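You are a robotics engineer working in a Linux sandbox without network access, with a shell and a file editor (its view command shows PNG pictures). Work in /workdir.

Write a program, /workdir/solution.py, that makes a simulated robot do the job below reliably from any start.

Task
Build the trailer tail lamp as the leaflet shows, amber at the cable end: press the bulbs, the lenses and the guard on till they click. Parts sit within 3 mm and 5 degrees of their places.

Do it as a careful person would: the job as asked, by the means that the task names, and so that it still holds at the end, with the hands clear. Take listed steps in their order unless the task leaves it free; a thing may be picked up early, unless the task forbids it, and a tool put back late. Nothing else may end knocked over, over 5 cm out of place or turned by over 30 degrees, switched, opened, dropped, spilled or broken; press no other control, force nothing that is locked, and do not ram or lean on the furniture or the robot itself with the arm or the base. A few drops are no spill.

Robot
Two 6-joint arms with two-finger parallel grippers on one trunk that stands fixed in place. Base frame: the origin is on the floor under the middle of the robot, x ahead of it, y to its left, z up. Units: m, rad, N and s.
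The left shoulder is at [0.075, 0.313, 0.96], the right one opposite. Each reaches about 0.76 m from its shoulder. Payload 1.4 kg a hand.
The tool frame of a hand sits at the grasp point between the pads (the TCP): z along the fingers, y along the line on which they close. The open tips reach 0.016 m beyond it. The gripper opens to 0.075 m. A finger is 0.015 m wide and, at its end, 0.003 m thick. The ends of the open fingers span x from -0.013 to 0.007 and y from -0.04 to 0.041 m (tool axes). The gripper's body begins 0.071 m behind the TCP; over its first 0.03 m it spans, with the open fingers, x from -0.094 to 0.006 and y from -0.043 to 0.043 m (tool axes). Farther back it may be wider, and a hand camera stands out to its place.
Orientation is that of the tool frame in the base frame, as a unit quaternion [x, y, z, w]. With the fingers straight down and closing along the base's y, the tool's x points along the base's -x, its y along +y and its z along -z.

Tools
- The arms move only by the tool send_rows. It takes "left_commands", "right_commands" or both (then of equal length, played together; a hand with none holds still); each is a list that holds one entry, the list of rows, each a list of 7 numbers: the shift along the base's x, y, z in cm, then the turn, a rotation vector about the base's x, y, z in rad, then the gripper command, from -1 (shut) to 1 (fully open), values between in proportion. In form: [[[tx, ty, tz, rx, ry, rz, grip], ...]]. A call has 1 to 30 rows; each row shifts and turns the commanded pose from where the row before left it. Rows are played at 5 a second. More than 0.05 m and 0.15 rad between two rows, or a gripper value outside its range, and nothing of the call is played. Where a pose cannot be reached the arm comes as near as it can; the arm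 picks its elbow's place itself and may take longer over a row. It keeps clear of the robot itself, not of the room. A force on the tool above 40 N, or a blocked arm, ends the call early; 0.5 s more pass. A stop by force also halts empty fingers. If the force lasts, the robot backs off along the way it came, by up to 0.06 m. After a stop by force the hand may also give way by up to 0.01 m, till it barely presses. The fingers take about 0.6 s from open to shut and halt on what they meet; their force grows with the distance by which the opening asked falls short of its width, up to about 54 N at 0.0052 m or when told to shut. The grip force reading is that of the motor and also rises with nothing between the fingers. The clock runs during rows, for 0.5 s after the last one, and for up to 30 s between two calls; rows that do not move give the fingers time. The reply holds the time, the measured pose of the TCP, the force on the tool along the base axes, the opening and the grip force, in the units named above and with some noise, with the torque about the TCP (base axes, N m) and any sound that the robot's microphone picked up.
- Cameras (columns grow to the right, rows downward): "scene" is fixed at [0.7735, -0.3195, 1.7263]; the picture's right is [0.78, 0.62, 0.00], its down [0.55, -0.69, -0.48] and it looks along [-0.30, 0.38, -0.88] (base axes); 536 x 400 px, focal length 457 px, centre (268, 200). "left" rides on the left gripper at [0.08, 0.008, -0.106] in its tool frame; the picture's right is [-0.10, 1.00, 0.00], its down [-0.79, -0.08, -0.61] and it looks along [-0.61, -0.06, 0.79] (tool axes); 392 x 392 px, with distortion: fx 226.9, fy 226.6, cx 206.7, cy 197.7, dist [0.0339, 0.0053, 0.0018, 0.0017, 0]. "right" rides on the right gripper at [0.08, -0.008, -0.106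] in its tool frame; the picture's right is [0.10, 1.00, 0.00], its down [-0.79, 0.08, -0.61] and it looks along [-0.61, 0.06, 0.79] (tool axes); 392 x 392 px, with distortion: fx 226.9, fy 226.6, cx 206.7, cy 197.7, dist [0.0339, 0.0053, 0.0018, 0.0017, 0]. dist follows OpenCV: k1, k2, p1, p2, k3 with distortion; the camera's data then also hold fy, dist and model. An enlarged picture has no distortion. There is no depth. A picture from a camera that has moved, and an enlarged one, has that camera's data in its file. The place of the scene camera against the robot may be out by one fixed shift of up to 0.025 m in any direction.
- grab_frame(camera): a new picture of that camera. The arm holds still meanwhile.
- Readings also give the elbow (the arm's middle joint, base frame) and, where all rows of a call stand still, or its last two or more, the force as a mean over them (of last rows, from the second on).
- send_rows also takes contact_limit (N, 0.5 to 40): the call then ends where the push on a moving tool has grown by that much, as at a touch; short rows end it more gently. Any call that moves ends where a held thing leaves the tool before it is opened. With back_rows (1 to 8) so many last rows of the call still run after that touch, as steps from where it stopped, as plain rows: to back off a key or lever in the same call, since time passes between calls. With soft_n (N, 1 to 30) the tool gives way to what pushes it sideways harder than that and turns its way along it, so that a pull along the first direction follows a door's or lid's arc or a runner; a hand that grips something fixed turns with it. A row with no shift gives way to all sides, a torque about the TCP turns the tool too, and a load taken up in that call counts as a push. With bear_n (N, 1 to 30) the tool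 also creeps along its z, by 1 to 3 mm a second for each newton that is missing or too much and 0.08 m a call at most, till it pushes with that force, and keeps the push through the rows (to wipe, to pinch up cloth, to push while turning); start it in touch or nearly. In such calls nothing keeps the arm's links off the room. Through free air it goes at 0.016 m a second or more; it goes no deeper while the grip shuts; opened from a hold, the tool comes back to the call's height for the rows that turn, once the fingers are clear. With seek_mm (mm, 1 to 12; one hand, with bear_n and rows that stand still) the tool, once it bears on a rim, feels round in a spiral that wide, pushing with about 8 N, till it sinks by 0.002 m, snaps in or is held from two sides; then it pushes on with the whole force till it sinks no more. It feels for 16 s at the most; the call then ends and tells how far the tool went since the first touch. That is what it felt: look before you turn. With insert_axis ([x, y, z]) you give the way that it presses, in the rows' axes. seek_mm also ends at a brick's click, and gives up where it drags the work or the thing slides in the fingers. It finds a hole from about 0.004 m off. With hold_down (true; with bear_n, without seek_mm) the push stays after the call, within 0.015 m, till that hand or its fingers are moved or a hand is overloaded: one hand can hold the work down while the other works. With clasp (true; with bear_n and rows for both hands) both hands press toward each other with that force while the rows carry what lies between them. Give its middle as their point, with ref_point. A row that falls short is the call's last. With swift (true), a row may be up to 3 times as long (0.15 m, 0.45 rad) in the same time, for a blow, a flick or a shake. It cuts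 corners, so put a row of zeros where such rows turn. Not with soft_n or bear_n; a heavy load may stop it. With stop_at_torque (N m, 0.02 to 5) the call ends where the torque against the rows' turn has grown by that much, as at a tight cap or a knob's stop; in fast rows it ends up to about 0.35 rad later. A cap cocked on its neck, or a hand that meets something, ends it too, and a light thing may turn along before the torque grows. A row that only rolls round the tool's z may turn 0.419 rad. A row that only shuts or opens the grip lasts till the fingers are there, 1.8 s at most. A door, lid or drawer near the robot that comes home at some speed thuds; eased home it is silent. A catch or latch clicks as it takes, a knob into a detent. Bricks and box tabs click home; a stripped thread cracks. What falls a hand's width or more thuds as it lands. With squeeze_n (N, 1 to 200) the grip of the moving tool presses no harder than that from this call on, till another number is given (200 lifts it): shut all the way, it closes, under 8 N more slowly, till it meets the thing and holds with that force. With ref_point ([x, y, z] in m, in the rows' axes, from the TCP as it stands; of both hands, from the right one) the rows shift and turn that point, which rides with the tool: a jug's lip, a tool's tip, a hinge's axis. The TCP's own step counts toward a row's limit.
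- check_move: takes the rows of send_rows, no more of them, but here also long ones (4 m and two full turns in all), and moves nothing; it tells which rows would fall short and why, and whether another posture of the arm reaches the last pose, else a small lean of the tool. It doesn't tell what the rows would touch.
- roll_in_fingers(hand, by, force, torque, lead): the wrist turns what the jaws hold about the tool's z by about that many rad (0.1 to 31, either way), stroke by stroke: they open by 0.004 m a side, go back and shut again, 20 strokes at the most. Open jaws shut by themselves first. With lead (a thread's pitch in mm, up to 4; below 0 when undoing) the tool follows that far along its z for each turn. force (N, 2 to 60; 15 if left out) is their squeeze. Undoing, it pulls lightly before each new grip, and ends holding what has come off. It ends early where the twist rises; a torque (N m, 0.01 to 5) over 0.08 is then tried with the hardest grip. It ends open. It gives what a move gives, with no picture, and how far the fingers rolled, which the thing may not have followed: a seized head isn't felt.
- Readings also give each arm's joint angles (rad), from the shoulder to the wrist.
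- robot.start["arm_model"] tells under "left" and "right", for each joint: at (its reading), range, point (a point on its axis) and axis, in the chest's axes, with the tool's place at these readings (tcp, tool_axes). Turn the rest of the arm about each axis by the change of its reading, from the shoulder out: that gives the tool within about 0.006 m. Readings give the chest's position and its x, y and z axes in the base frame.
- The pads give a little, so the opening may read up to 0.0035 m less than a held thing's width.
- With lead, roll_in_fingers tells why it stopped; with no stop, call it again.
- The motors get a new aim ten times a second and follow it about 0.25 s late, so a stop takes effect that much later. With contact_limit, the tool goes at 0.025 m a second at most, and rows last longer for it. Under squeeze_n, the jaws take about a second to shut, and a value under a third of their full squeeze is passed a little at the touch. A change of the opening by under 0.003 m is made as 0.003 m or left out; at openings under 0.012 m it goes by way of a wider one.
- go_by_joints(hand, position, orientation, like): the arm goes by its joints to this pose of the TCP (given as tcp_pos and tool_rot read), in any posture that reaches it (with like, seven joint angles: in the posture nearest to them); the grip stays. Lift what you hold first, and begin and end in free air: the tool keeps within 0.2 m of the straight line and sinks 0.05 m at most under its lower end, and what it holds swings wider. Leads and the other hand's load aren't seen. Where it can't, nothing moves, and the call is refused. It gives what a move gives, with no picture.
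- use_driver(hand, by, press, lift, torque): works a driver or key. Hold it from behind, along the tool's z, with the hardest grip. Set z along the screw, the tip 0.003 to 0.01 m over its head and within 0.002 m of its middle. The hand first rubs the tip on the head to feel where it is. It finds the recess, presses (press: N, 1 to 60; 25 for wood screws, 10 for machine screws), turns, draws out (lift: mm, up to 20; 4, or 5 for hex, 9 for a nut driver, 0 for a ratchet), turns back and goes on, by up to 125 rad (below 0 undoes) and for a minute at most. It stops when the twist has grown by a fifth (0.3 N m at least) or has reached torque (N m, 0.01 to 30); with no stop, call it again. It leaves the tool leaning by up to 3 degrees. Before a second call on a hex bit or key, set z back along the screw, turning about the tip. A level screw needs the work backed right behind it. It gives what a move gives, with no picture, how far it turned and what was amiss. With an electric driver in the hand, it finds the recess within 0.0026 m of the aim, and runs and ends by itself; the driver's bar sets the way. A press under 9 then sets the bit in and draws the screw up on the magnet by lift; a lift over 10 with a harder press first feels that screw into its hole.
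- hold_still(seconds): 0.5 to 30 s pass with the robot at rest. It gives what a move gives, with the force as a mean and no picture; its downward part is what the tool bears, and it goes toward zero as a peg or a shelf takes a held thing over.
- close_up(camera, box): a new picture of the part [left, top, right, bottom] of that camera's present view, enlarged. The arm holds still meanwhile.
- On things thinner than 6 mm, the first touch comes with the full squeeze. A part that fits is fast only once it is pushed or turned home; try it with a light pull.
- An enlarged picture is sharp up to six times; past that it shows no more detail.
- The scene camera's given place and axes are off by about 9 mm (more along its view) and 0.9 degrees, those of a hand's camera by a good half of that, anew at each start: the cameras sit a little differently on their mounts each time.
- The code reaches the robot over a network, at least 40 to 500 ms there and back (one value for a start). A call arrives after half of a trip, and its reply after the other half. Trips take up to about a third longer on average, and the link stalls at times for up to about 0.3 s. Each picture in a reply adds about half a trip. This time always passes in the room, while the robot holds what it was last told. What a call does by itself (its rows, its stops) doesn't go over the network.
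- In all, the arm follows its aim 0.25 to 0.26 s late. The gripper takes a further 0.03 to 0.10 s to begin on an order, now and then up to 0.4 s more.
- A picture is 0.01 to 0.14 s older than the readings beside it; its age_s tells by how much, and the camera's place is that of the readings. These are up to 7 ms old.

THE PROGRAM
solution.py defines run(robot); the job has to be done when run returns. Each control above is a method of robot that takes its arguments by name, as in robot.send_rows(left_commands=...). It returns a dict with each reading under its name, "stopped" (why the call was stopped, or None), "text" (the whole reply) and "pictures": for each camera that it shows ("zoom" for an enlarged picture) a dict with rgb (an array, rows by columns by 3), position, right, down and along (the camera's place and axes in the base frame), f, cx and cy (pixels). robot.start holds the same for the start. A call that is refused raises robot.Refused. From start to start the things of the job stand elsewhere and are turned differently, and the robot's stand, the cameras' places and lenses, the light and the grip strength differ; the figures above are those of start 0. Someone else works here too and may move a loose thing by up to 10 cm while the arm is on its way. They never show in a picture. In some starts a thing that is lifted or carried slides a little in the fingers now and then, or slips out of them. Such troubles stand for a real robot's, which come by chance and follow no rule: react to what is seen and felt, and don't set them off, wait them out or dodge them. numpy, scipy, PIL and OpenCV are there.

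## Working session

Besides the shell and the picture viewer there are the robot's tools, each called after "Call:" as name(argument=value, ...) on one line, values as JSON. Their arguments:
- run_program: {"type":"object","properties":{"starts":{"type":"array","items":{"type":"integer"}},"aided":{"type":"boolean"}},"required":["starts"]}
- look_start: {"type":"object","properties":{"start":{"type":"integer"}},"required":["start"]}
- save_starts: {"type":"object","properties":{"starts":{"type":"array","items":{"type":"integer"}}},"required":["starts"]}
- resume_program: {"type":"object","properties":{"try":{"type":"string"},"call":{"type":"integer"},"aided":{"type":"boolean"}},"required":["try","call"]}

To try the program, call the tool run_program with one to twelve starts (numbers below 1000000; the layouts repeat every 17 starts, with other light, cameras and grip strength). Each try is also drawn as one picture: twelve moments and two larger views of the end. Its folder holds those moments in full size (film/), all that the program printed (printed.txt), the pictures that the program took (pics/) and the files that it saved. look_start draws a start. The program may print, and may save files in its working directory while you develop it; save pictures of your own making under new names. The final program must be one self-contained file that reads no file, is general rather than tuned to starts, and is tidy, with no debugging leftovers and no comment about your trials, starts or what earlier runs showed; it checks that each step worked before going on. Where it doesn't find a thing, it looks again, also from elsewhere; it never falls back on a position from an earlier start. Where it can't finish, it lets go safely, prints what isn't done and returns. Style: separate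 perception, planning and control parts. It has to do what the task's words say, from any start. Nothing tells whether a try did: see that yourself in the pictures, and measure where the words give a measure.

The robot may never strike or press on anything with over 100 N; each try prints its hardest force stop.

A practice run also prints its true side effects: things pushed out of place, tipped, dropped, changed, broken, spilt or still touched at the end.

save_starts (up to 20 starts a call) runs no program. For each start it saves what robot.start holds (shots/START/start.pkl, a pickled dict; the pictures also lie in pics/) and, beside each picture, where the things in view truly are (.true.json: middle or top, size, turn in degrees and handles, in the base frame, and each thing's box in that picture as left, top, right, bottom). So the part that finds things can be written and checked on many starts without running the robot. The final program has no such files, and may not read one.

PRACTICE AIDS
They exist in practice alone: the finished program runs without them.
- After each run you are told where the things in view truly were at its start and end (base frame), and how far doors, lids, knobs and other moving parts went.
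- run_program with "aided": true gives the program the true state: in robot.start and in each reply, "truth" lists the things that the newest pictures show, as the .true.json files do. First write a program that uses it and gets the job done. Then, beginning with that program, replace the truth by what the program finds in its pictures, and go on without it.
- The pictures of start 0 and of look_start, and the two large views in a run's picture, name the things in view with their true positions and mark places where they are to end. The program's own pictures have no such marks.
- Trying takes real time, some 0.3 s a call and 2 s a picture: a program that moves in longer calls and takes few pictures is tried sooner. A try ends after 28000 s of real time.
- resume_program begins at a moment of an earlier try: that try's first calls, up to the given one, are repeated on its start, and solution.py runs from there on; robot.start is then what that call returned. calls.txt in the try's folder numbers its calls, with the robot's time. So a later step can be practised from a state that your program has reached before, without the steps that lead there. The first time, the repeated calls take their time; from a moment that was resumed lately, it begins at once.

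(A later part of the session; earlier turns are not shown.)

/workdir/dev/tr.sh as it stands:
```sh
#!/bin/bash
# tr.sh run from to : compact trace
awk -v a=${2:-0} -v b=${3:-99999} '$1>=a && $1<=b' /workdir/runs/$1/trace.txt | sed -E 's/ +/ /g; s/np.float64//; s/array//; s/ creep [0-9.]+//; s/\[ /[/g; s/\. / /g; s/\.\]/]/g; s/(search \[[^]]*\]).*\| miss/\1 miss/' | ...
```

```bash
cd /workdir && cat src/p6_job.py src/p5c_fitter.py
```

```text
# ======================================================================================================
# The job
# ======================================================================================================

# The leaflet's steps, each with its parts' colours and places from the cable end on.
STEPS = [(REFLECTOR, [("", x) for x in Housing.WELLS]),
         (BULB, list(zip(("amber", "clear", "clear", "clear"), Housing.WELLS))),
         (LENS, list(zip(("amber", "red", "red", "clear"), Housing.WELLS))),
         (GUARD, [("", 0.0)])]


def persist(step, tries=3):
    """Takes a step till it meets no setback; tells whether it came to that."""
    for _ in range(tries):
        try:
            step()
            return True
        except Setback as setback:
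            print("Setback:", setback)
    return False


def run(robot):
    scout = Scout(robot)
    fitter = Fitter(scout)
    to_do = [(shape, colour, x) for shape, parts in STEPS for colour, x in parts]
    if persist(scout.survey):
        for arm in sorted(scout.arms.values(), key=lambda arm: flat_distance(ARM_FOOT[arm.side], scout.bench.housing.middle)):
            persist(lambda: scout.calibrate(arm), tries=2)
        persist(lambda: scout.hunt([shape for shape, _ in STOCK]))
        while to_do and fitter.fit(*to_do[0]):
            to_do.pop(0)
    persist(fitter.finish)
    if to_do:
        print("Not done:", ", ".join(f"{colour} {shape.name}".strip() for shape, colour, _ in to_do))
    else:
        print("The lamp is built.")


# ======================================================================================================
# Control, 3: handling the parts
# ======================================================================================================

class Fitter:
    """Brings one part after the other to its seat. Each step ends early if what it sees calls for a new plan."""
    MOST_STEPS, MOST_REPEATS = 50, 10
    NUDGES = (0, 0, 0.0012, -0.0012, 0.0022, -0.0022)   # of the aim, towards the camera's side, after each refusal
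    APPROACH = 0.028        # the height above a grip at which the hand is lined up

    def __init__(self, scout):
        self.scout, self.bench, self.planner = scout, scout.bench, scout.planner
        self.move = None        # the last one begun
        self.placed = None      # the part that is on its seat but not yet known to be home
        self.clicks = 0         # how many had been heard when it went in
        self.refusals = 0       # how often the present part would not go in
        self.replans = 0        # how often a plan was given up since the fingers last shut or opened

    @property
    def carrier(self):
        return next((arm for arm in self.scout.arms.values() if arm.load), None)

    def fit(self, shape, colour, x):
        """Fits a part at x along the housing; tells whether it is home."""
        method, setbacks, doubts, self.refusals = METHODS[shape], Counter(), 0, 0
        seat, release = pose(at=(x, 0, method.seat)), pose(at=(x, 0, method.release))
        for _ in range(self.MOST_STEPS):
            try:
                arm = self.carrier
                if arm and (arm.load.part.shape, arm.load.part.colour) != (shape, colour):
                    self.set_aside(arm)
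                elif arm:
                    self.deliver(arm, seat, release)
                elif self.placed is None:
                    self.fetch(shape, colour, release)
                    doubts = 0
                elif doubts >= 2:
                    self.take_back()
                else:
                    home = self.press(seat) if method.presses else self.inspect(seat)
                    if home:
                        self.placed = None
                        return True
                    doubts += home is not None
            except Setback as setback:
                self.recover(setback)
                setbacks[str(setback)] += 1
                if max(setbacks.values()) >= self.MOST_REPEATS:
                    break
        return False

    def recover(self, setback):
        print("Setback:", setback)
        arm = self.carrier
        if arm and arm.width < arm.load.hold.width - 0.004 and (arm.load.part.shape is not BULB or arm.width < 0.019):
            arm.load.part.pose = arm.tcp @ inverse(arm.load.tcp)
            self.bench.lose(arm.load.part)
            arm.load = None
            arm.open(FULL_OPENING / 2)
        elif self.move:
            self.planner.failures.append((self.move.side, self.move.tcp))
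            for part in self.bench.parts_near(self.move.tcp[:3, 3], 0.17) if isinstance(setback, Blocked) else []:
                self.bench.lose(part)
        self.move = None

    def strayed(self, planned, found, distance, angle):
        """Whether a pose is too far from its plan. The more plans were given up, the more is put up with."""
        too_far = np.greater(gap(planned, found), np.multiply((distance, angle), max(1, self.replans / 2))).any()
        self.replans += too_far
        return too_far

    def hover(self, move):
        """Takes the move's arm to its place above the work; None if it had to be calibrated instead."""
        arm = self.scout.arms[move.side]
        if not arm.model.ready:
            return self.scout.calibrate(arm)
        self.move = move
        self.scout.travel(arm, arm.model.joints(lifted(arm.model, move.tcp, RISE)))
        if self.scout.guard_has_moved(arm):
            self.move = None
            raise Setback("the guard has been moved")
        return arm

    def fetch(self, shape, colour, release):
        """Takes a part of this kind; or, if none can be had as it stands, does something about that."""
        bench, planner = self.bench, self.planner
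        shapes = [part.shape for part in bench.lost]
        if not bench.stock(shape, colour) or shape in shapes:
            self.scout.hunt([shape, BLOCK] if shape is BULB else [shape])
        if bench.searches < 8:
            self.scout.hunt(shapes + [BLOCK] * (BULB in shapes), most_looks=6)
        parts = bench.stock(shape, colour)
        choice = planner.fetch(parts, bench.housing.pose @ release) if parts else None
        dragging = shape is LENS and (choice is None or choice[1].cost > Planner.RELAY + 2) and planner.drag(parts)
        if dragging:
            return self.drag(*dragging)
        choice = choice or planner.clear_away(parts)
        if choice is None:
            for part in parts:
                bench.lose(part, refuted=True)
            raise Setback(f"no {shape.name} for this place can be taken")
        part, move = choice
        arm = self.hover(move)
        if arm:
            arm.open(move.hold.opening)
            tcp = self.line_up(arm, part, move, 0.001)
            if tcp is not None:
                self.grasp(arm, part, move.hold, tcp)

    def line_up(self, arm, part, move, tolerance):
        """Brings the hand above a part, by eye. Gives its working pose; None if the plan no longer fits."""
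        planned, aim = part.pose, None
        for _ in range(4):
            if self.scout.is_hidden(arm, part):
                break
            seen = self.scout.look_at(arm, part)
            if seen is None or seen.colour != part.colour:
                return self.bench.lose(part, refuted=seen is None)
            part.pose = at_rest(part.shape, seen.pose)
            if self.strayed(planned, part.pose, 0.006, 0.12):
                return None
            tcp = seen.pose @ inverse(planned) @ move.tcp
            if aim is not None and gap(tcp, aim)[0] < 1.5 * tolerance:
                return tcp
            aim = tcp
            arm.settle(aim, self.APPROACH, FINGERTIPS, tolerance)
        if aim is None:
            raise Setback(f"the {part.shape.name} is hidden from this side")
        return aim

    def drag(self, lens, move, shift):
        arm = self.hover(move)
        if arm:
            arm.shut(40)
            tcp = self.line_up(arm, lens, move, 0.0025)
            if tcp is not None:
                arm.glide(tcp, self.APPROACH, -0.003, step=0.003)
                arm.drag(tcp, shift)
                arm.glide(shifted(tcp, shift), 0, RISE)
                lens.pose, self.replans = shifted(lens.pose, 0.75 * shift), 0

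    def grasp(self, arm, part, held, tcp):
        method, self.replans = METHODS[part.shape], 0
        sideways, above = arm.lower(tcp, self.APPROACH, 0, FINGERTIPS)
        if sideways < 0.003 and above < 0.003:
            arm.send([shifted(arm.command, 0.004 * UP)])
            arm.shut(6 if part.shape is BULB and held not in method.holds else method.squeeze)
            if (0.02 if part.shape is BULB else held.width - 0.004) < arm.width < held.width + 0.003:
                self.bench.loose.remove(part)
                arm.load = Load(part, held, held.tcp @ inverse(tcp) @ arm.tcp, held in method.holds)
            else:
                arm.open(held.opening)
        arm.glide(tcp, 0.004, RISE)
        if arm.load is None:
            raise (Blocked if above > 0.008 else Setback)(f"the fingers missed the {part.shape.name}")
        self.scout.look_in_hand(arm)

    def deliver(self, arm, seat, release):
        load, goal = arm.load, self.bench.housing.pose @ release
        if arm.width < 0.003:
            raise Setback(f"the {load.part.shape.name} is no longer in the hand")
        put = self.planner.put(arm.side, load.part, load.hold, goal)
        if not load.firm or put.cost > Planner.RELAY + 2:
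            relay = self.planner.lay_down(arm.side, load.part, load.hold, goal)
            if relay:
                return self.lay_down(relay)
        if put.cost < np.inf and load.refusals < 4:
            return self.insert(put, seat)
        self.set_aside(arm)

    def set_aside(self, arm):
        move = self.planner.set_aside(arm.side, arm.load.part, arm.load.hold)
        if move is None:
            raise Setback(f"there is no place to put the {arm.load.part.shape.name}")
        self.lay_down(move)

    def let_go(self, arm, tcp, may_lift=False):
        """Opens the hand and takes it up from a working pose. Fingers that are too low could open against a rim."""
        arm.relax()
        height = 0.0
        while may_lift and height < 0.02 and arm.miss(tcp, FINGERTIPS)[1] < -0.001:
            arm.glide(tcp, height, height + 0.003)
            height += 0.003
        arm.open(arm.load.hold.opening if arm.miss(tcp, FINGERTIPS)[1] > -0.0025 else arm.width + 0.005)
        arm.load, self.replans = None, 0
        arm.glide(tcp, max(height, 0.004), RISE)

    def lay_down(self, move):
        arm = self.hover(move)
        self.scout.look_in_hand(arm)
        part, tcp = arm.load.part, move.part @ arm.load.tcp
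        if self.strayed(move.tcp, tcp, 0.006, 0.2):
            return
        arm.settle(tcp, 0.015, FINGERTIPS, 0.002)
        if arm.lower(tcp, 0.015, -0.001, FINGERTIPS)[1] > 0.01:
            arm.glide(tcp, 0.004, RISE)
            raise Blocked(f"the place for the {part.shape.name} is taken")
        part.pose = at_rest(part.shape, move.part)
        self.bench.loose.append(part)
        self.let_go(arm, tcp)

    def insert(self, move, seat):
        place = inverse(self.bench.housing.pose) @ move.part
        arm = self.hover(move)
        housing = self.scout.look_at_housing(arm)
        if housing is None:
            return
        load, shape, aim = arm.load, arm.load.part.shape, None
        method, nudge = METHODS[shape], self.NUDGES[self.refusals % len(self.NUDGES)]
        goal = shifted(housing @ place, nudge * unit(move.tcp[:3, 0] * (1, 1, 0)))
        entry = method.entry - method.release
        for _ in range(3):
            self.scout.look_in_hand(arm)
            tcp, feet = goal @ load.tcp, apply(inverse(load.tcp), shape.feet)
            if self.strayed(move.tcp, tcp, 0.01, 0.2):
                return
            if aim is not None and np.abs(apply(aim, feet) - apply(tcp, feet))[:, :2].max() < 0.0012:
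                break
            aim = tcp
            arm.settle(tcp, entry, feet, 0.0012 if shape is GUARD else 0.0007)
        self.clicks = self.heard()
        entered = arm.lower(aim, entry, 0, apply(inverse(aim) @ goal, shape.feet), 0.003)[1] < 0.0025
        if entered:
            self.scout.look_in_hand(arm)
            entered = arm.miss(goal @ load.tcp, apply(inverse(load.tcp), shape.feet))[0] < 0.005
        if not entered and self.heard() == self.clicks:
            self.refusals, load.refusals, load.measured = self.refusals + 1, load.refusals + 1, False
            arm.glide(aim, 0, RISE)
            raise Setback(f"the {shape.name} did not go into its seat")
        self.placed, load.part.pose = load.part, self.bench.housing.pose @ seat
        self.bench.fitted.append((load.part, seat))
        self.let_go(arm, aim, may_lift=self.heard() == self.clicks)

    def heard(self):
        return sum(arm.clicks for arm in self.scout.arms.values())

    def inspect(self, seat):
        """Whether the placed part is seen to sit on its seat; None if the housing had to be found anew."""
        arm = self.scout.arms[self.move.side] if self.move else next(a for a in self.scout.arms.values() if a.model.ready)
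        housing = self.scout.look_at_housing(arm)
        if housing is None:
            return None
        seen = self.scout.look_at(arm, self.placed, 0.008)
        return seen is not None and gap(seen.pose, housing @ seat)[0] < 0.005

    def press(self, seat):
        """Presses on the placed part with shut fingers. Whether it clicked; None if nothing was pressed."""
        if self.heard() > self.clicks:
            return True
        move = self.planner.press(self.placed)
        if move is None:
            raise Setback(f"no hand can press the {self.placed.shape.name}")
        place = inverse(self.bench.housing.pose) @ move.tcp
        arm = self.hover(move)
        housing = arm and self.scout.look_at_housing(arm)
        if housing is None:
            return None
        tcp = housing @ place
        arm.shut(40)
        arm.settle(tcp, 0.014, FINGERTIPS, 0.0008)
        arm.glide(tcp, 0.014, -0.003, step=0.003)
        arm.push(tcp, apply(inverse(move.hold.tcp), UP * self.placed.shape.solids[-1].high[2]))
        arm.glide(tcp, 0, RISE, step=0.008)
        return self.heard() > self.clicks

    def take_back(self):
        """Counts a part that will not go home as loose again, to be taken and put anew."""
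        self.bench.fitted.pop()
        self.bench.loose.append(self.placed)
        self.placed = None

    def finish(self):
        """Lays down what is still held and takes both hands clear."""
        for _ in range(4):
            if self.carrier:
                self.set_aside(self.carrier)
        for arm in self.scout.arms.values():
            self.scout.park(arm)
```

Call:
run_program(starts=[36,41,45,46,50])

```text
start 36: the program ran to its end; ended at 2015 s after 879 calls; force stops 0; side effects: none; picture: runs/032_start36/film.png
truly, at the start (base frame, m): tail lamp housing middle [0.462, 0.031, 0.757], turned -39.0 degrees; reflector middle [0.498, 0.253, 0.751], turned -170.0 degrees; reflector middle [0.27, 0.227, 0.751], turned 33.0 degrees; reflector middle [0.403, 0.344, 0.751], turned 153.0 degrees; reflector middle [0.205, 0.407, 0.751], turned 121.0 degrees; amber bulb middle [0.346, -0.14, 0.75], turned -71.0 degrees; amber lens middle [0.665, -0.339, 0.763], turned 102.0 degrees; clear bulb middle [0.244, -0.031, 0.75], turned -76.0 degrees; red lens middle [0.792, -0.136, 0.763], turned 136.0 degrees; clear bulb middle [0.512, -0.184, 0.75], turned 163.0 degrees; red lens middle [0.64, -0.14, 0.763], turned -73.0 degrees; clear bulb middle [0.405, -0.033, 0.75], turned 37.0 degrees; white lens middle [0.701, 0.052, 0.763], turned -4.0 degrees; stone guard middle [0.545, 0.098, 0.771], turned -45.0 degrees; leaflet middle [0.72, 0.272, 0.873], turned -40.0 degrees
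truly, at the end (base frame, m): tail lamp housing middle [0.463, 0.03, 0.757], turned -39.0 degrees; reflector middle [0.557, -0.046, 0.769], turned 56.0 degrees; amber lens middle [0.399, 0.082, 0.785], turned 108.0 degrees; red lens middle [0.505, -0.004, 0.785], turned -142.0 degrees; red lens middle [0.452, 0.039, 0.785], turned 46.0 degrees; clear bulb middle [0.557, -0.047, 0.778], turned -170.0 degrees; white lens middle [0.557, -0.047, 0.785], turned 5.0 degrees; stone guard middle [0.478, 0.018, 0.789], turned -39.0 degrees
Setback: the bulb did not go into its seat
Setback: the lens did not go into its seat
Setback: the lens did not go into its seat
The lamp is built.

start 41: the program ran to its end; ended at 1710 s after 736 calls; force stops 0; side effects: none; picture: runs/032_start41/film.png
truly, at the start (base frame, m): tail lamp housing middle [0.38, -0.26, 0.757], turned -90.0 degrees; reflector middle [0.186, -0.331, 0.751], turned -128.0 degrees; reflector middle [0.483, 0.003, 0.751], turned -17.0 degrees; reflector middle [0.636, -0.028, 0.751], turned 146.0 degrees; reflector middle [0.577, -0.101, 0.751], turned -172.0 degrees; amber bulb middle [0.265, -0.308, 0.765], turned -90.0 degrees; amber lens middle [0.281, -0.541, 0.763], turned 122.0 degrees; clear bulb middle [0.3, -0.207, 0.751], turned -115.0 degrees; red lens middle [0.587, -0.636, 0.763], turned -96.0 degrees; clear bulb middle [0.299, -0.412, 0.75], turned -149.0 degrees; red lens middle [0.494, -0.607, 0.763], turned -26.0 degrees; clear bulb middle [0.265, -0.252, 0.765], turned -90.0 degrees; white lens middle [0.598, -0.522, 0.763], turned -128.0 degrees; stone guard middle [0.52, -0.316, 0.771], turned 80.0 degrees
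truly, at the end (base frame, m): tail lamp housing middle [0.38, -0.26, 0.757], turned -90.0 degrees; reflector middle [0.38, -0.381, 0.769], turned 140.0 degrees; reflector middle [0.38, -0.178, 0.769], turned -174.0 degrees; amber bulb middle [0.38, -0.178, 0.778], turned -88.0 degrees; amber lens middle [0.38, -0.178, 0.785], turned 179.0 degrees; clear bulb middle [0.38, -0.382, 0.778], turned 89.0 degrees; red lens middle [0.38, -0.314, 0.785], turned -109.0 degrees; clear bulb middle [0.38, -0.314, 0.778], turned -106.0 degrees; red lens middle [0.38, -0.246, 0.785], turned -135.0 degrees; clear bulb middle [0.38, -0.246, 0.778], turned 112.0 degrees; white lens middle [0.38, -0.382, 0.785], turned 125.0 degrees; stone guard middle [0.38, -0.28, 0.789], turned 90.0 degrees; end cover middle [0.385, 0.655, 0.755], turned -90.0 degrees
Setback: the right hand's pictures of the housing disagree
Setback: the bulb did not go into its seat
Setback: the fingers missed the lens
Setback: the fingers missed the lens
Setback: the fingers missed the lens
The lamp is built.

start 45: the program ran to its end; ended at 692 s after 404 calls; force stops 0; side effects: none; picture: runs/032_start45/film.png
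truly, at the start (base frame, m): tail lamp housing middle [0.39, -0.287, 0.757], turned -85.0 degrees; reflector middle [0.345, -0.055, 0.751], turned -58.0 degrees; reflector middle [0.524, 0.103, 0.751], turned -148.0 degrees; reflector middle [0.342, 0.046, 0.751], turned 156.0 degrees; reflector middle [0.548, -0.095, 0.751], turned 17.0 degrees; amber bulb middle [0.223, -0.331, 0.751], turned 63.0 degrees; amber lens middle [0.316, -0.671, 0.763], turned -102.0 degrees; clear bulb middle [0.265, -0.196, 0.765], turned -90.0 degrees; red lens middle [0.471, -0.646, 0.763], turned 110.0 degrees; clear bulb middle [0.268, -0.466, 0.75], turned 154.0 degrees; red lens middle [0.256, -0.585, 0.763], turned 28.0 degrees; clear bulb middle [0.209, -0.275, 0.75], turned -130.0 degrees; white lens middle [0.425, -0.558, 0.763], turned 9.0 degrees; stone guard middle [0.546, -0.32, 0.771], turned -103.0 degrees
truly, at the end (base frame, m): tail lamp housing middle [0.39, -0.287, 0.757], turned -85.0 degrees; reflector middle [0.548, -0.095, 0.751], turned 17.0 degrees; amber bulb middle [0.223, -0.331, 0.751], turned 63.0 degrees; amber lens middle [0.316, -0.671, 0.763], turned -102.0 degrees; clear bulb middle [0.265, -0.196, 0.765], turned -90.0 degrees; red lens middle [0.471, -0.646, 0.763], turned 110.0 degrees; clear bulb middle [0.268, -0.466, 0.75], turned 154.0 degrees; red lens middle [0.256, -0.585, 0.763], turned 28.0 degrees; clear bulb middle [0.209, -0.275, 0.75], turned -130.0 degrees; white lens middle [0.425, -0.558, 0.763], turned 9.0 degrees; stone guard middle [0.546, -0.32, 0.771], turned -103.0 degrees
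Setback: the guard has been moved
Setback: the guard has been moved
Setback: the guard has been moved
Setback: the guard has been moved
Setback: the guard has been moved
Setback: the guard has been moved
Setback: the guard has been moved
Setback: the guard has been moved
Setback: the guard has been moved
Setback: the guard has been moved
Setback: the guard has been moved
Setback: the guard has been moved
Not done: reflector, reflector, amber bulb, clear bulb, clear bulb, clear bulb, amber lens, red lens, red lens, clear lens, guard

start 46: the program ran to its end; ended at 2121 s after 849 calls; force stops 0; side effects: none; picture: runs/032_start46/film.png
truly, at the start (base frame, m): tail lamp housing middle [0.389, 0.088, 0.757], turned -49.0 degrees; reflector middle [0.276, 0.498, 0.751], turned -124.0 degrees; reflector middle [0.411, 0.342, 0.751], turned -2.0 degrees; reflector middle [0.614, 0.158, 0.751], turned -133.0 degrees; reflector middle [0.343, 0.397, 0.751], turned -5.0 degrees; amber bulb middle [0.334, -0.03, 0.765], turned -45.0 degrees; amber lens middle [0.647, -0.291, 0.763], turned 78.0 degrees; red lens middle [0.774, -0.198, 0.763], turned -46.0 degrees; clear bulb middle [0.432, -0.119, 0.75], turned -73.0 degrees; red lens middle [0.513, -0.156, 0.763], turned -11.0 degrees; clear bulb middle [0.258, 0.091, 0.75], turned 33.0 degrees; white lens middle [0.571, -0.071, 0.763], turned 42.0 degrees; stone guard middle [0.489, 0.143, 0.771], turned -42.0 degrees; leaflet middle [0.611, 0.381, 0.873], turned -45.0 degrees
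truly, at the end (base frame, m): tail lamp housing middle [0.39, 0.087, 0.757], turned -48.0 degrees; reflector middle [0.47, -0.004, 0.769], turned -128.0 degrees; amber lens middle [0.335, 0.149, 0.785], turned 136.0 degrees; clear bulb middle [0.471, -0.004, 0.778], turned -117.0 degrees; red lens middle [0.426, 0.047, 0.785], turned 19.0 degrees; red lens middle [0.38, 0.098, 0.785], turned 10.0 degrees; white lens middle [0.471, -0.004, 0.785], turned 68.0 degrees; stone guard middle [0.403, 0.072, 0.789], turned -49.0 degrees; carb cleaner can middle [0.219, 0.87, 0.838], turned -36.0 degrees; brake cleaner can middle [0.139, 0.967, 0.838], turned -50.0 degrees
Setback: the left arm was stopped: stopped in row 1 (left hand): the held thing left the tool; the commanded pose is now the measured one
The lamp is built.

start 50: the program ran to its end; ended at 2047 s after 783 calls; force stops 0; side effects: none; picture: runs/032_start50/film.png
truly, at the start (base frame, m): tail lamp housing middle [0.386, 0.069, 0.757], turned -48.0 degrees; reflector middle [0.196, 0.088, 0.751], turned -40.0 degrees; reflector middle [0.49, 0.25, 0.751], turned -157.0 degrees; reflector middle [0.208, 0.351, 0.751], turned -148.0 degrees; reflector middle [0.269, 0.288, 0.751], turned -35.0 degrees; amber bulb middle [0.302, -0.078, 0.75], turned -117.0 degrees; amber lens middle [0.635, -0.248, 0.763], turned -119.0 degrees; clear bulb middle [0.246, 0.016, 0.75], turned 117.0 degrees; red lens middle [0.738, -0.206, 0.763], turned -2.0 degrees; clear bulb middle [0.497, -0.143, 0.75], turned -138.0 degrees; red lens middle [0.593, -0.086, 0.763], turned 85.0 degrees; clear bulb middle [0.273, -0.038, 0.75], turned -95.0 degrees; white lens middle [0.693, -0.036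, 0.763], turned 77.0 degrees; stone guard middle [0.489, 0.117, 0.771], turned -50.0 degrees; leaflet middle [0.655, 0.313, 0.873], turned -40.0 degrees
truly, at the end (base frame, m): tail lamp housing middle [0.385, 0.068, 0.757], turned -48.0 degrees; reflector middle [0.466, -0.022, 0.769], turned 31.0 degrees; amber lens middle [0.33, 0.129, 0.785], turned -131.0 degrees; clear bulb middle [0.467, -0.022, 0.778], turned 155.0 degrees; red lens middle [0.421, 0.028, 0.785], turned 113.0 degrees; red lens middle [0.376, 0.079, 0.785], turned 39.0 degrees; white lens middle [0.467, -0.022, 0.785], turned 33.0 degrees; stone guard middle [0.399, 0.053, 0.789], turned -48.0 degrees; carb cleaner can middle [0.255, 0.834, 0.838], turned -36.0 degrees; brake cleaner can middle [0.175, 0.931, 0.838], turned -50.0 degrees
Setback: the lens did not go into its seat
Setback: the lens did not go into its seat
Setback: the lens did not go into its seat
Setback: the lens did not go into its seat
The lamp is built.
```

```bash
cd /workdir && cat src/p5b_scout.py; grep -E "scene guard" runs/032_start45/trace.txt | head -40
```

```text
# ======================================================================================================
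# Control, 2: getting about, and looking
# ======================================================================================================

class Scout:
    """Takes one arm at a time about the bench, and keeps track of what stands where."""

    def __init__(self, robot):
        self.robot, self.bench = robot, Bench()
        self.arms = {side: Arm(robot, side) for side in SIDES}
        self.planner = Planner(self.bench, {side: arm.model for side, arm in self.arms.items()})
        self.lookouts = []      # the places from which the bench has been searched
        self.overlooked = None  # the housing's pose, if it has just been found anew
        self.scene_pose = given_pose(robot.start["pictures"]["scene"])

    def travel(self, arm, goal):
        """Takes an arm to a posture, with the other one parked."""
        for other in self.arms.values():
            if other is not arm:
                self.park(other)
        self.move(arm, goal)

    def park(self, arm):
        if joint_distance(arm.q, PARKED[arm.side]) > 0.15:
            self.move(arm, PARKED[arm.side])

    def move(self, arm, goal):
        waypoints = [goal]
        if self.bench.housing:
            waypoints = route(self.planner.relief(), arm.model, arm.q, goal, arm.width, arm.load_points)
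        if waypoints is None:
            raise Setback(f"there is no free way for the {arm.side} arm")
        arm.follow(waypoints)

    def trunk_solids(self, arm):
        return [solid.placed(arm.model.foot) for solid in TRUNK]

    def robot_solids(self, but=None):
        return self.trunk_solids(but or self.arms["left"]) + [solid for arm in self.arms.values() if arm is not but
                                                              for solid in arm_solids(arm.model, arm.q)]

    def scene_view(self, picture):
        view = View(picture)
        view.locate(self.scene_pose @ inverse(given_pose(self.robot.start["pictures"]["scene"])) @ view.given)
        return view

    def overview(self):
        """The scene camera's whole view, with both arms out of it."""
        for arm in self.arms.values():
            self.park(arm)
        return self.scene_view(mosaic(self.robot, "scene", 3))

    def survey(self):
        """Finds the housing, and whatever else the scene camera shows."""
        view = self.overview()
        fit = find_housing(view, (0.45, 0), 0.55)
        if fit is None:
            return self.sweep_for_housing()
        self.bench.move_housing(fit.pose)
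        correction = self.bench.housing.pose @ inverse(fit.pose)
        self.scene_pose = correction @ self.scene_pose
        view.locate(correction @ view.pose)
        self.bench.search(view, self.bench.housing.middle, 0.62, self.robot_solids())

    def guard_has_moved(self, arm):
        """Checks on the guard, which is tall and easily upset, if the hand is near it. In doubt, it is sought anew."""
        bench, posture = self.bench, arm.q
        guard = next((part for part in bench.parts_near(arm.tcp[:3, 3], 0.24) if part.shape is GUARD), None)
        if guard is None:
            return False
        whole, solids = self.scene_view(self.robot.start["pictures"]["scene"]), self.robot_solids() + bench.solids(but=[guard])
        if whole.shows(apply(guard.pose, GUARD.points), solids).mean() < 0.25:
            return False
        view = self.scene_view(close_up(self.robot, "scene", whole, guard.middle, 0.17))
        starts = pose(rot_z(np.linspace(-0.04, 0.04, 3)) @ guard.pose[:3, :3], guard.pose[:3, 3])
        if best_fit(view, GUARD, starts, 0.015, [0.01] * 3 + [0.02, 0.02, 0.1], solids).support > 0.62:
            return False
        view = self.overview()
        bench.lose(guard)
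        bench.search(view, guard.middle, 0.2, self.robot_solids())
        if any(np.abs(apply(inverse(guard.pose) @ found.pose, GUARD.feet)[:, 1]).max() < 0.012
               and gap(found.pose, guard.pose)[0] < 0.015 for found in bench.stock(GUARD)):
            self.move(arm, posture)
            return False
        return True

    def sweep_for_housing(self):
        """Looks for the housing with each hand in turn, high above the bench."""
        for azimuth, arm in itertools.product((0.0, -0.6, 0.6), self.arms.values()):
            self.travel(arm, np.r_[azimuth, PARKED[arm.side][1:]])
            fit = find_housing(arm.fine_view(), ARM_FOOT[arm.side] + rot_z(azimuth) @ (0.4, 0, 0), 0.35)
            if fit:
                return self.bench.move_housing(fit.pose)
        raise Setback("the housing was not found")

    def overlook_housing(self, arm):
        """Finds the housing anew, from high above it: the view and the fit."""
        housing, used = self.bench.housing, []
        points = apply(housing.pose, [(x, 0, 0.02) for x in np.linspace(-0.2, 0.16, 7)])
        for _ in range(3):
            choice = self.planner.viewpoint(points, np.array([1, 1, 1, 2, 1, 1, 1]), [arm.side], used)
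            if choice:
                self.travel(arm, choice[1])
                view = arm.fine_view()
                fit = find_housing(view, housing.middle, 0.2, self.bench.mounted(), [housing.pose])
                if fit:
                    return view, fit
                used.append(view.eye)
        raise Setback(f"the {arm.side} hand does not see the housing")

    def calibrate(self, arm):
        """Learns where an arm's hand and camera truly are, from pictures of the housing."""
        model, bench = arm.model, self.bench
        others = [other.model for other in self.arms.values() if other is not arm]
        model.forget()
        model.share_trunk(others[0])
        known, (view, fit) = bench.housing.pose, self.overlook_housing(arm)
        if gap(fit.pose, known)[0] > 0.07:
            bench.move_housing(fit.pose)
        housing = bench.housing.pose
        model.learn(view.q, housing, view.from_world @ fit.pose, fit.covariance)
        for q in self.planner.sighting_postures(arm.side, arm.q, 10):
            self.travel(arm, q)
            view = arm.view()
            fit = best_fit(view, HOUSING, housing @ pose(rot_z(np.linspace(-0.08, 0.08, 5))), 0.03,
                           [0.02] * 3 + [0.08] * 3, bench.solids(but=[bench.housing]))
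            if fit.support > 0.5:
                model.learn(view.q, housing, view.from_world @ fit.pose, fit.covariance)
        if model.agreeing() < 7:
            bench.move_housing(known)
            raise Setback(f"the {arm.side} hand's pictures of the housing disagree")
        model.ready = True
        if not others[0].ready:
            others[0].share_trunk(model)

    def hunt(self, shapes, most_looks=14):
        """Looks about, mostly with the hands' cameras, till nothing of these shapes is missing."""
        for count in range(most_looks):
            missing = [shape for shape, _ in self.bench.missing() if shape in shapes and (shape is not LEAFLET or count < 3)]
            if not missing:
                break
            if count == 4:
                self.bench.search(self.overview(), self.bench.housing.middle, 0.62, self.robot_solids())
                continue
            chances = self.planner.chances(dict.fromkeys(missing))
            choice = self.planner.viewpoint(SEARCH_GRID, chances, used=self.lookouts[-8:])
            if choice:
                side, q, middle = choice
                arm = self.arms[side]
                if not arm.model.ready:
                    self.calibrate(arm)
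                self.travel(arm, q)
                view = arm.fine_view()
                self.bench.search(view, middle, 0.35, self.robot_solids(but=arm))
                self.lookouts.append(view.eye)
            self.bench.looks += 0.2 * (chances > 0.5 * chances.max())

    def look_at_housing(self, arm):
        """The housing's pose as this hand sees it from where it is; None if it had to go and find it anew.

        If it has just been found anew and is still not made out from here, that find has to do.
        """
        bench = self.bench
        solids = bench.solids(but=[bench.housing])
        if arm.load:
            solids += Thing(arm.load.part.shape, arm.tcp @ inverse(arm.load.tcp)).solids
        fit = best_fit(arm.view(), HOUSING, [bench.housing.pose], 0.012, [0.005] * 3 + [0.02] * 3, solids)
        seen = fit.pose if fit.support > 0.45 else self.overlooked
        self.overlooked = self.overlook_housing(arm)[1].pose if seen is None else None
        bench.move_housing(self.overlooked if seen is None else seen)
        return seen

    def is_hidden(self, arm, part):
        """Whether the trunk or another thing stands between a hand's camera and a part."""
        points, eye = part.middle + 0.01 * CORNERS, arm.model.camera(arm.q)[:3, 3]
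        return np.any([solid.hides(points, eye) for solid in self.trunk_solids(arm) + self.bench.solids(but=[part])], 0).mean() > 0.5

    def look_at(self, arm, part, reach=0.018):
        """A part's pose and colour as this hand sees them, near where it is known to be; None if it is not there."""
        view = arm.close_view(part.middle, 1.2 * part.shape.size + reach)
        swing = 0.08 if part.shape is GUARD else 0.6 * np.hypot(*part.pose[:2, 2])
        starts = pose(rot_z(np.unique(np.linspace(-swing, swing, 7))) @ part.pose[:3, :3], part.pose[:3, 3])
        spread = (0.008, 0.008, min(0.0025, 3 * part.shape.height_doubt), 0.01, 0.01, 0.1)
        solids = self.trunk_solids(arm)[:1] + self.bench.solids(but=[part])
        fit = best_fit(view, part.shape, starts, reach, spread, solids, 0.0007, 0.04)
        if fit.quality < 0.55 and fit.support < 0.6:
            return None
        return Thing(part.shape, fit.pose, colour_of(view, part.shape, fit.pose))

    def look_in_hand(self, arm):
        """Measures how the load sits between the fingers. Once that is known, only a plain change counts."""
        load, tcp, solids = arm.load, arm.tcp, self.bench.solids()
        shape, expected = load.part.shape, tcp @ inverse(load.tcp)
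        view = arm.close_view(apply(expected, shape.middle), 1.2 * shape.size + 0.008)
        jaws, play = (tcp, 0.0004) if load.firm else (None, 0.003)
        if load.firm:       # its middle is midway between the pads
            expected = shifted(expected, -apply(inverse(load.tcp), shape.middle)[1] * tcp[:3, 1])
        fit = best_fit(view, shape, [expected], 0, [0.0015, min(play, 0.0015), 0.0015] + [0.03] * 3, solids, 0.0007, 0, jaws)
        if fit.support < 0.8:
            slides = [pose(rot_y(turn), (0, 0, depth)) for depth in (-0.004, 0, 0.005) for turn in np.linspace(-0.3, 0.3, 5)]
            starts = tcp @ np.array(slides) @ inverse(tcp) @ expected
            slid = best_fit(view, shape, starts, 0.008, [0.003, play, 0.003] + [0.06] * 3, solids, 0.0007, 0.1, jaws)
            fit = slid if slid.support > fit.support + 0.12 else fit
        changed = fit.support > 0.65 and outline_shift(view, shape, fit.pose, expected, solids) > 0.0005
        if changed or fit.support > 0.5 and not load.measured:
            load.tcp, load.measured = inverse(fit.pose) @ tcp, True
        if np.greater(gap(load.tcp, load.hold.tcp), (0.005, 0.15)).any():
            load.hold = Hold(load.tcp, load.hold.width, load.hold.opening)
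 130     scene guard 0.37 [3.1 5.8 0.7]
 176     scene guard 0.35 [ 0.3  9.1 -2.5]
 214     scene guard 0.36 [-0.3  6.3  0.6]
 239     scene guard 0.36 [0.3 8.1 0.9]
 258     scene guard 0.37 [0.7 6.6 1.8]
 278     scene guard 0.37 [ 1.2  6.6 -2.7]
 297     scene guard 0.38 [-0.6  5.9  0.5]
 315     scene guard 0.35 [0.6 8.4 0.1]
 334     scene guard 0.26 [0.3 8.3 0.7]
 354     scene guard 0.37 [ 0.8  2.  -0.8]
 373     scene guard 0.38 [-1.4  7.1  0.1]
 393     scene guard 0.38 [ 1.2  7.8 -2.9]
```

```bash
cd /workdir && cat src/p3d_bench.py; for s in 36 41 46 50; do echo == $s; grep -E "scene guard" runs/032_start$s/trace.txt | awk '{printf "%s ", $0; print ""}' | cut -c1-100 | awk 'NR%6==1'; done
```

```text
# ======================================================================================================
# Perception, 3: finding the things on the bench
# ======================================================================================================

# How many there are of each kind and colour; each kind is sought before those that it may hide.
STOCK = {(LEAFLET, ""): 1, (GUARD, ""): 1, (LENS, "amber"): 1, (LENS, "red"): 2, (LENS, "clear"): 1,
         (REFLECTOR, ""): 4, (BLOCK, ""): 1, (BULB, "amber"): 1, (BULB, "clear"): 3}
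SEARCH_GRID = np.array([*itertools.product(np.arange(0.18, 0.83, 0.04), np.arange(-0.76, 0.77, 0.04), [BENCH_Z + 0.02])])


@dataclass(eq=False)
class Thing:
    shape: Shape
    pose: np.ndarray
    colour: str = ""
    quality: float = 0.0    # of the best fit so far
    detail: float = 0.0     # pixels per metre in the picture that gave its pose

    @property
    def middle(self):
        return apply(self.pose, self.shape.middle)

    @property
    def solids(self):
        return [solid.placed(self.pose) for solid in self.shape.solids]


def paint_at(view, points):
    """The median logarithms of red, green and blue at these points."""
    pixels = np.clip(np.round(view.project(points)).astype(int), 0, view.size - 1)
    return np.median(np.log(view.rgb[pixels[:, 1], pixels[:, 0]] + 20.0), axis=0)


def colour_of(view, shape, m):
    if shape not in (LENS, BULB):
        return ""
    points = apply(m, shape.middle + 0.55 * shape.RADIUS * CORNERS)
    if shape is BULB:   # its brass cap may stand before the glass, or shine through it
        points = np.r_[points, apply(m, 0.85 * shape.RADIUS * CORNERS)]
        points = points[~shape.solids[0].placed(m).hides(1.5 * points - 0.5 * view.eye, view.eye)]
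    red, green, blue = paint_at(view, points)
    return "clear" if red - blue < 0.9 else "red" if green - blue < 0.35 * (red - blue) else "amber"


def find_housing(view, centre, radius, mounted=(), hints=()):
    """The housing's best fit within radius of centre. Its blue cable tells which way round it lies.

    mounted: the bodies on it, in its own frame. hints: poses near which it is likely to be.
    """
    def tried(m, reach=0.015, swing=0.06):
        fit = best_fit(view, HOUSING, m @ pose(rot_z(np.arange(-swing, swing + 0.01, 0.03))), reach,
                       [0.03, 0.03, 0.02, 0.05, 0.05, 0.1], [solid.placed(m) for solid in mounted])
        cable = apply(fit.pose, HOUSING.CABLE)
        red, _, blue = paint_at(view, cable)
        fit.quality += 0.2 * (blue - red > 0.3 and view.shows(cable).all())
        return fit

    guesses = match_plan(view, HOUSING.plans[0], centre, radius, HOUSING.yaws, 5)
    fits = [tried(guess @ rest) for guess in guesses for rest in HOUSING.rests] + [tried(hint, 0.05, 0.3) for hint in hints]
    if fits:
        best = max(fits, key=lambda fit: fit.quality)
        fits += [tried(best.pose @ pose(at=(wells * np.diff(HOUSING.WELLS)[0], 0, 0))) for wells in range(-3, 4)]
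    return max((fit for fit in fits if fit.quality > HOUSING.least_quality), key=lambda fit: fit.quality, default=None)


def at_rest(shape, m):
    """The nearest pose in which a shape can lie still on the bench, unless it lies on something else."""
    rest = min(itertools.chain(shape.rests, *shape.falls), key=lambda rest: abs(rest[2, 2] - m[2, 2]))
    if m[2, 3] > BENCH_Z + rest[2, 3] + 0.012:
        return m
    axis = unit(m[:3, 2] * (1, 1, 0)) * np.hypot(*rest[:2, 2]) + UP * rest[2, 2]
    return pose(turn_between(m[:3, 2], axis) @ m[:3, :3], (*m[:2, 3], BENCH_Z + rest[2, 3]))


class Bench:
    """What is known of the things on the bench."""

    def __init__(self):
        self.housing = None
        self.loose = []     # also the leaflet and the block
        self.fitted = []    # parts on the housing, each with its pose in the housing's frame
        self.lost = []      # parts that are no longer where they were last known to be
        self.phantoms = []  # finds that a closer look did not bear out
        self.ground = []    # points at which things have been seen to lie
        self.looks = np.zeros(len(SEARCH_GRID))     # how well each place has been searched
        self.searches = 0   # since the last loss; the more there were, the likelier it is that the part has fallen over

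    def stock(self, shape, colour=None):
        return [thing for thing in self.loose if thing.shape is shape and colour in (None, thing.colour)]

    def wanted(self, shape, colour):
        return STOCK.get((shape, colour), 0) - sum((p.shape, p.colour) == (shape, colour) for p, _ in self.fitted)

    def missing(self):
        return [kind for kind in STOCK if len(self.stock(*kind)) < self.wanted(*kind)]

    def things(self, but=()):
        return [thing for thing in [self.housing, *self.loose, *(part for part, _ in self.fitted)] if thing not in but]

    def solids(self, but=()):
        return [solid for thing in self.things(but) for solid in thing.solids]

    def bulk(self, but=()):
        return [solid.placed(thing.pose) for thing in self.things(but) for solid in thing.shape.bulk]

    def parts_near(self, point, distance):
        return [thing for thing in self.loose if thing.shape not in (LEAFLET, BLOCK)
                and flat_distance(apply(thing.pose, thing.shape.points), point).min() < distance]

    def beyond_ground(self, points):
        """How far points are outside the part of the bench on which things have been seen to lie."""
        hull = ConvexHull([self.housing.middle[:2], *self.ground], qhull_options="QJ").equations
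        return (points[..., :2] @ hull[:, :2].T + hull[:, 2]).max(-1)

    def mounted(self):
        return [solid.placed(seat) for part, seat in self.fitted for solid in part.shape.solids]

    def move_housing(self, m):
        self.housing = Thing(HOUSING, on_bench(*m[:2, 3], heading(m[:3, 0])))
        for part, seat in self.fitted:
            part.pose = self.housing.pose @ seat

    def lose(self, part, refuted=False):
        """Notes that a part has to be found anew. The block is sought anew along with a bulb."""
        if refuted:
            self.phantoms.append(part)
        self.loose = [thing for thing in self.loose if thing is not part and (thing.shape, part.shape) != (BLOCK, BULB)]
        self.lost.append(part)
        self.looks[:] = self.searches = 0

    def search(self, view, centre, radius, robot_solids):
        """Takes in what a view shows, within radius of centre, of the kinds that are missing."""
        for shape in dict.fromkeys(shape for shape, _ in self.missing()):
            if shape is BULB and not self.stock(BLOCK):
                continue
            solids = robot_solids + self.solids(but=self.stock(shape))
            for plan in shape.plans:
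                for guess in match_plan(view, plan, centre, radius, shape.yaws, shape.guesses, solids):
                    finds = [self.try_guess(view, shape, starts, solids, odds)
                             for starts, odds in self.rests_at(view, shape, guess, plan.height)]
                    self.take_in(view, max(finds, key=lambda find: find.quality))
        seen = (np.linalg.norm(SEARCH_GRID - centre, axis=1) < radius) & view.shows(SEARCH_GRID, self.solids())
        for offset in rot_z(circle(4)) @ (0.03, 0, 0):
            seen &= view.shows(SEARCH_GRID + offset, robot_solids, border=10)
        self.looks += seen * np.minimum(1, view.detail(SEARCH_GRID) / 900) ** 2
        self.searches += 1
        self.lost = [part for part in self.lost if any(shape is part.shape for shape, _ in self.missing())]

    def rests_at(self, view, shape, guess, height):
        """The ways in which a shape may lie where its plan was matched: stacks of poses, each with its odds."""
        def under_sight(rests):
            poses = guess @ np.array(rests)
            middles = apply(poses, shape.middle)
            return shifted(poses, view.at_height(view.project(guess[:3, 3] + UP * height), middles[:, 2:]) - middles)

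        if len(shape.yaws) > 1:
            return [(guess @ pose(rot_z(np.linspace(-0.02, 0.02, 9) / shape.size)), 1)]
        poses = under_sight(shape.rests)
        if shape is BULB:
            x, y, _ = apply(inverse(self.stock(BLOCK)[0].pose), poses[0, :3, 3])
            poses = poses[:1] if np.hypot(np.subtract(Block.HOLES, x), y).min() < 0.009 else poses[1:]
        falls = shape.falls if any(part.shape is shape for part in self.lost) else ()
        return [(poses, 1), *((under_sight(way), min(0.92, 0.76 + 0.04 * self.searches)) for way in falls)]

    def try_guess(self, view, shape, starts, solids, odds):
        fit = best_fit(view, shape, starts, 0.01 + 0.08 * shape.size, [0.02, 0.02, shape.height_doubt, 0.02, 0.02, 0.3], solids)
        found = Thing(shape, at_rest(shape, fit.pose), colour_of(view, shape, fit.pose), fit.quality * odds)
        found.detail = view.detail(found.middle)
        if any(other.shape is shape and other.pose[:3, 2] @ found.pose[:3, 2] > 0.8
               and np.linalg.norm(other.middle - found.middle) < 0.5 * shape.size for other in self.phantoms):
            found.quality *= 0.8
        if shape.size < 0.05 and any(solid.holds(found.middle, 0.3 * shape.size) for solid in solids):
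            found.quality *= 0.6
        return found

    def take_in(self, view, found):
        """Adds a find that is good enough, unless a better one of the same thing or enough of its kind are known."""
        shape, sight = found.shape, unit(found.middle - view.eye)
        if found.quality < shape.least_quality:
            return
        for known in self.stock(shape):
            if np.linalg.norm(np.cross(known.middle - found.middle, sight)) < 0.7 * shape.size:
                if found.detail * found.quality ** 2 > known.detail * known.quality ** 2:
                    self.loose[self.loose.index(known)] = found
                return
        self.loose.append(found)
        self.ground += list(apply(found.pose, shape.feet)[:, :2])
        rivals = self.stock(shape, found.colour)
        if len(rivals) > self.wanted(shape, found.colour):
            self.loose.remove(min(rivals, key=lambda thing: thing.quality))
== 36
  74     scene guard 0.88 [ 0.2 -0.1 -0. ] 
 166     scene guard 0.90 [ 0.1  0.  -0.1] 
 273     scene guard 0.91 [ 0.1  0.2 -0.3] 
 375     scene guard 0.89 [ 0.6 -2.   1.2] 
 469     scene guard 0.99 [ 0.5 -0.6 -0.4] 
 632     scene guard 0.87 [ 0.2 -1.4  1.3] 
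 689     scene guard 0.87 [ 0.7 -0.4 -0.6] 
 834     scene guard 0.92 [ 1.6 -0.6  1.3] 
== 41
 100     scene guard 0.90 [ 0.1 -0.  -0.9] 
 210     scene guard 0.67 [-0.8 -1.6  1.7] 
 322     scene guard 0.90 [-0.1 -0.3 -0.6] 
 393     scene guard 0.88 [-0.1 -0.4 -0.4] 
 478     scene guard 0.91 [ 0.1 -0.1 -0.8] 
 584     scene guard 0.88 [-0.7 -1.2  0.8] 
 677     scene guard 0.66 [ 0.4 -0.6 -1.2] 
== 46
  78     scene guard 0.94 [-0.1  1.9 -0.8] 
 176     scene guard 0.89 [ 0.7 -3.9  2.9] 
 257     scene guard 0.96 [-0.3  1.1 -0.4] 
 428     scene guard 0.95 [-0.1  1.7 -0.7] 
 479     scene guard 0.93 [ 0.5 -2.2  1.8] 
 557     scene guard 0.96 [-0.   2.  -0.9] 
 657     scene guard 0.49 [ 1.1 -4.2  1.8] 
 793     scene guard 0.97 [ 1.1 -3.1  1.9] 
== 50
  72     scene guard 0.91 [ 0.6 -0.1 -0.8] 
 166     scene guard 0.86 [ 0.6 -1.2  0.5] 
 252     scene guard 0.91 [ 0.6 -0.1 -0.6] 
 376     scene guard 0.90 [ 0.7 -1.2  0.3] 
 465     scene guard 0.91 [ 0.8 -0.9 -0.8] 
 607     scene guard 0.91 [ 0.6 -0.  -0.9] 
 719     scene guard 0.93 [ 0.1 -3.   2. ] 
```

```bash
cd /workdir && W=170 dev/tr.sh 032_start45 0 240 | cut -c1-190 | head -150
```

```text
 12 find_housing None cpu 3
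 18 find_housing None cpu 3
 26 find_housing ('1.11', ([386.3, -314.1, 737.8]), (-86.3)) cpu 3
 26 CALIBRATE right
 31 find_housing ('1.09', ([386.5, -312.6, 743.8]), (-85.9)) cpu 3
 33 fit housing sup 0.83 q 0.79 [-0.4 -1.2 -0.8] [-6 13 0]
 35 fit housing sup 0.82 q 0.82 [0.6 -0.2 -1.2] [3 -3 1]
 37 fit housing sup 0.82 q 0.82 [0.8 0.3 -0.5] [1 -7 -3]
 39 fit housing sup 0.81 q 0.76 [-0.4 -0.6 1 ] [-6 -11 1]
 41 fit housing sup 0.85 q 0.80 [0.3 -0.4 -0.4] [-2 -4 -6]
 43 fit housing sup 0.91 q 0.86 [0.9 0.8 0.2] [4 5 2]
 45 fit housing sup 0.90 q 0.82 [1 -0.4 -0.9] [-0 -6 2]
 47 fit housing sup 0.87 q 0.82 [1.8 0.2 0.1] [-2 -11 -0]
 49 fit housing sup 0.86 q 0.84 [1 0.5 0.4] [4 -8 1]
 51 fit housing sup 0.88 q 0.83 [0.3 0.6 1.2] [3 -4 2]
 51 model 11 11 [-0 -0 1 -28 -10 -19 4 2 7 -11 1 0 1 -4 -23 1 -1 0 2 5 3]
 51 CALIBRATE left
 59 find_housing ('1.07', ([381.7, -319.1, 754.7]), (-83.7)) cpu 2
 61 fit housing sup 0.89 q 0.85 [2.4 -0.4 1.3] [-3 -0 -0]
 63 fit housing sup 0.91 q 0.84 [-1.1 1.7 1.5] [1 1 1]
 65 fit housing sup 0.89 q 0.80 [0 -0 0.7] [-4 1 -4]
 67 fit housing sup 0.82 q 0.74 [1.5 0.1 -0.5] [4 -16 -1]
 69 fit housing sup 0.79 q 0.71 [0.4 -0.2 0.3] [-1 -5 -1]
 71 fit housing sup 0.75 q 0.64 [0.7 -0.7 -0.5] [2 -11 0]
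 73 fit housing sup 0.82 q 0.70 [-0.6 -0.3 -1.2] [2 -0 -4]
 75 fit housing sup 0.82 q 0.76 [0.1 -0.8 0.5] [-2 1 -4]
 77 fit housing sup 0.89 q 0.81 [1.1 -1.3 -0.9] [-1 -0 1]
 79 fit housing sup 0.78 q 0.71 [0.6 -1.1 -0.8] [-2 1 -1]
 79 model 11 11 [-0 15 8 9 3 42 5 -1 2 16 1 4 1 -12 -25 -4 -1 1 -3 -6 -2]
 86 search [338 -319 760] miss ['leaflet', 'lensamber', 'lensred', 'lensclear', 'reflector'] cpu 10
 91 search [626 -282 760] miss ['lensamber', 'lensred', 'lensclear', 'reflector'] cpu 2
 97 search [466 -86 760] miss ['lensamber', 'lensred', 'lensclear'] cpu 1
 104 search [259 -676 760] miss ['lensred', 'lensclear'] cpu 1
 114 search [386 -314 760] miss [] cpu 1
 114 === FIT reflector -0.102 t=235
 114 FETCH right cost 0.0 tilt 12 az 19 at [345 -60 740] w 46
 118 fit reflector sup 0.98 q 0.88 [0.4 0 1.4] [6 -6 -1]
 121 miss 2.6/0.9 0.6/-0.1 |
 121 fit reflector sup 0.96 q 0.88 [-0.3 0 1.7] [5 -4 -3]
 125 miss v 0.5/1.0 0.7/-0.2 0.7/-0.2
 125 shut 45.0
 127 fit reflector sup 0.93 q 0.83 [0.5 0.1 -0.3] [2 -3 0]
 127 in hand [0.8 0.1 -0.3 -3.7 2.4 0.2]
 127 PUT right cost 0.0 tilt 12 az -81 at [380 -212 769] w 46
 130 scene guard 0.37 [3.1 5.8 0.7]
 141 !!! LOST guard [537.6 -329.4 740 ]
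 141 search [538 -329 797] miss ['guard', 'reflector'] cpu 1
 141 !!! SETBACK the guard has been moved
 141 PUT right cost 0.0 tilt 12 az -81 at [380 -212 769] w 46
 144 fit housing sup 0.93 q 0.84 [0.9 0 -0.3] [0 -5 -1]
 145 fit reflector sup 0.93 q 0.80 [-0.2 0.3 0.3] [3 1 0]
 145 in hand [0.8 0.1 -0.3 -3.7 2.4 0.2]
 147 miss 0.3/0.7 |
 147 fit reflector sup 0.90 q 0.80 [-0.2 0.3 0.3] [2 1 0]
 147 in hand [0.8 0.1 -0.3 -3.7 2.4 0.2]
 150 miss v 0.1/1.1 0.2/0.5 0.2/0.5
 150 fit reflector sup 0.90 q 0.77 [-0.2 0.5 0.5] [2 0 -0]
 150 in hand [0.8 0.1 -0.3 -3.7 2.4 0.2]
 155 miss 0.2/0.5 0.2/-1.1 0.5/-1.0 0.5/-1.0
 155 fit housing sup 0.87 q 0.78 [-0.3 0.5 0.1] [2 -7 1]
 156 fit reflector sup 0.96 q 0.90 [-0.4 1.1 1.8] [1 0 0]
 156 inspect True
 156 === FIT reflector -0.034 t=309
 162 search [496 -280 760] miss [] cpu 2
 162 FETCH right cost 0.0 tilt 11 az 52 at [343 44 740] w 46
 165 fit reflector sup 0.94 q 0.88 [1.9 -1.2 2 ] [11 -4 -4]
 167 miss 0.5/1.4 |
 167 fit reflector sup 0.94 q 0.87 [-0.1 -0.1 2 ] [10 -2 -1]
 171 miss v 0.8/1.4 1.0/-1.4 1.0/-1.4
 171 shut 45.0
 173 fit reflector sup 0.97 q 0.85 [0.2 0.2 0.2] [1 -3 0]
 173 in hand [0.7 -0 1.2 -6.9 6.5 2.9]
 173 PUT right cost 0.0 tilt 12 az -86 at [385 -280 769] w 46
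 176 scene guard 0.35 [0.3 9.1 -2.5]
 187 !!! LOST guard [542 -330.5 740 ]
 187 search [542 -330 797] miss ['guard', 'reflector'] cpu 1
 187 !!! SETBACK the guard has been moved
 187 PUT right cost 0.0 tilt 12 az -86 at [385 -280 769] w 46
 190 fit housing sup 0.93 q 0.84 [0.5 -0.6 -0.4] [0 -6 0]
 191 fit reflector sup 0.93 q 0.79 [-0.2 0.3 0.3] [2 -1 0]
 191 in hand [0.7 -0 1.2 -6.9 6.5 2.9]
 194 miss 1.7/1.9 0.5/-0.0 |
 194 fit reflector sup 0.89 q 0.80 [-0.2 0.3 0.3] [1 -0 0]
 194 in hand [0.7 -0 1.2 -6.9 6.5 2.9]
 196 miss v 1.0/-1.3 1.0/-1.3
 196 fit reflector sup 0.87 q 0.76 [-0.2 0.6 0.6] [0 0 -0]
 196 in hand [0.7 -0 1.2 -6.9 6.5 2.9]
 204 miss 1.0/-1.3 1.1/-3.1 0.9/-3.2 1.3/-3.0 1.9/-1.4 1.9/0.5 1.9/0.5
 204 fit housing sup 0.89 q 0.79 [-0.4 0.2 -0.1] [-0 -6 -0]
 205 fit reflector sup 0.95 q 0.89 [-0.7 0.8 1.5] [1 0 -0]
 205 inspect True
 205 === FIT reflector 0.034 t=395
 211 search [471 -253 760] miss [] cpu 1
 211 FETCH right cost 0.0 tilt 22 az -30 at [549 -105 740] w 46
 214 scene guard 0.36 [-0.3 6.3 0.6]
 225 !!! LOST guard [541.3 -329.6 740 ]
 225 search [541 -330 797] miss ['guard'] cpu 1
 225 !!! SETBACK the guard has been moved
 231 search [479 -256 760] miss ['guard'] cpu 1
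 236 search [366 -364 760] miss [] cpu 1
 236 FETCH right cost 0.0 tilt 22 az -30 at [549 -105 740] w 46
 239 scene guard 0.36 [0.3 8.1 0.9]
```

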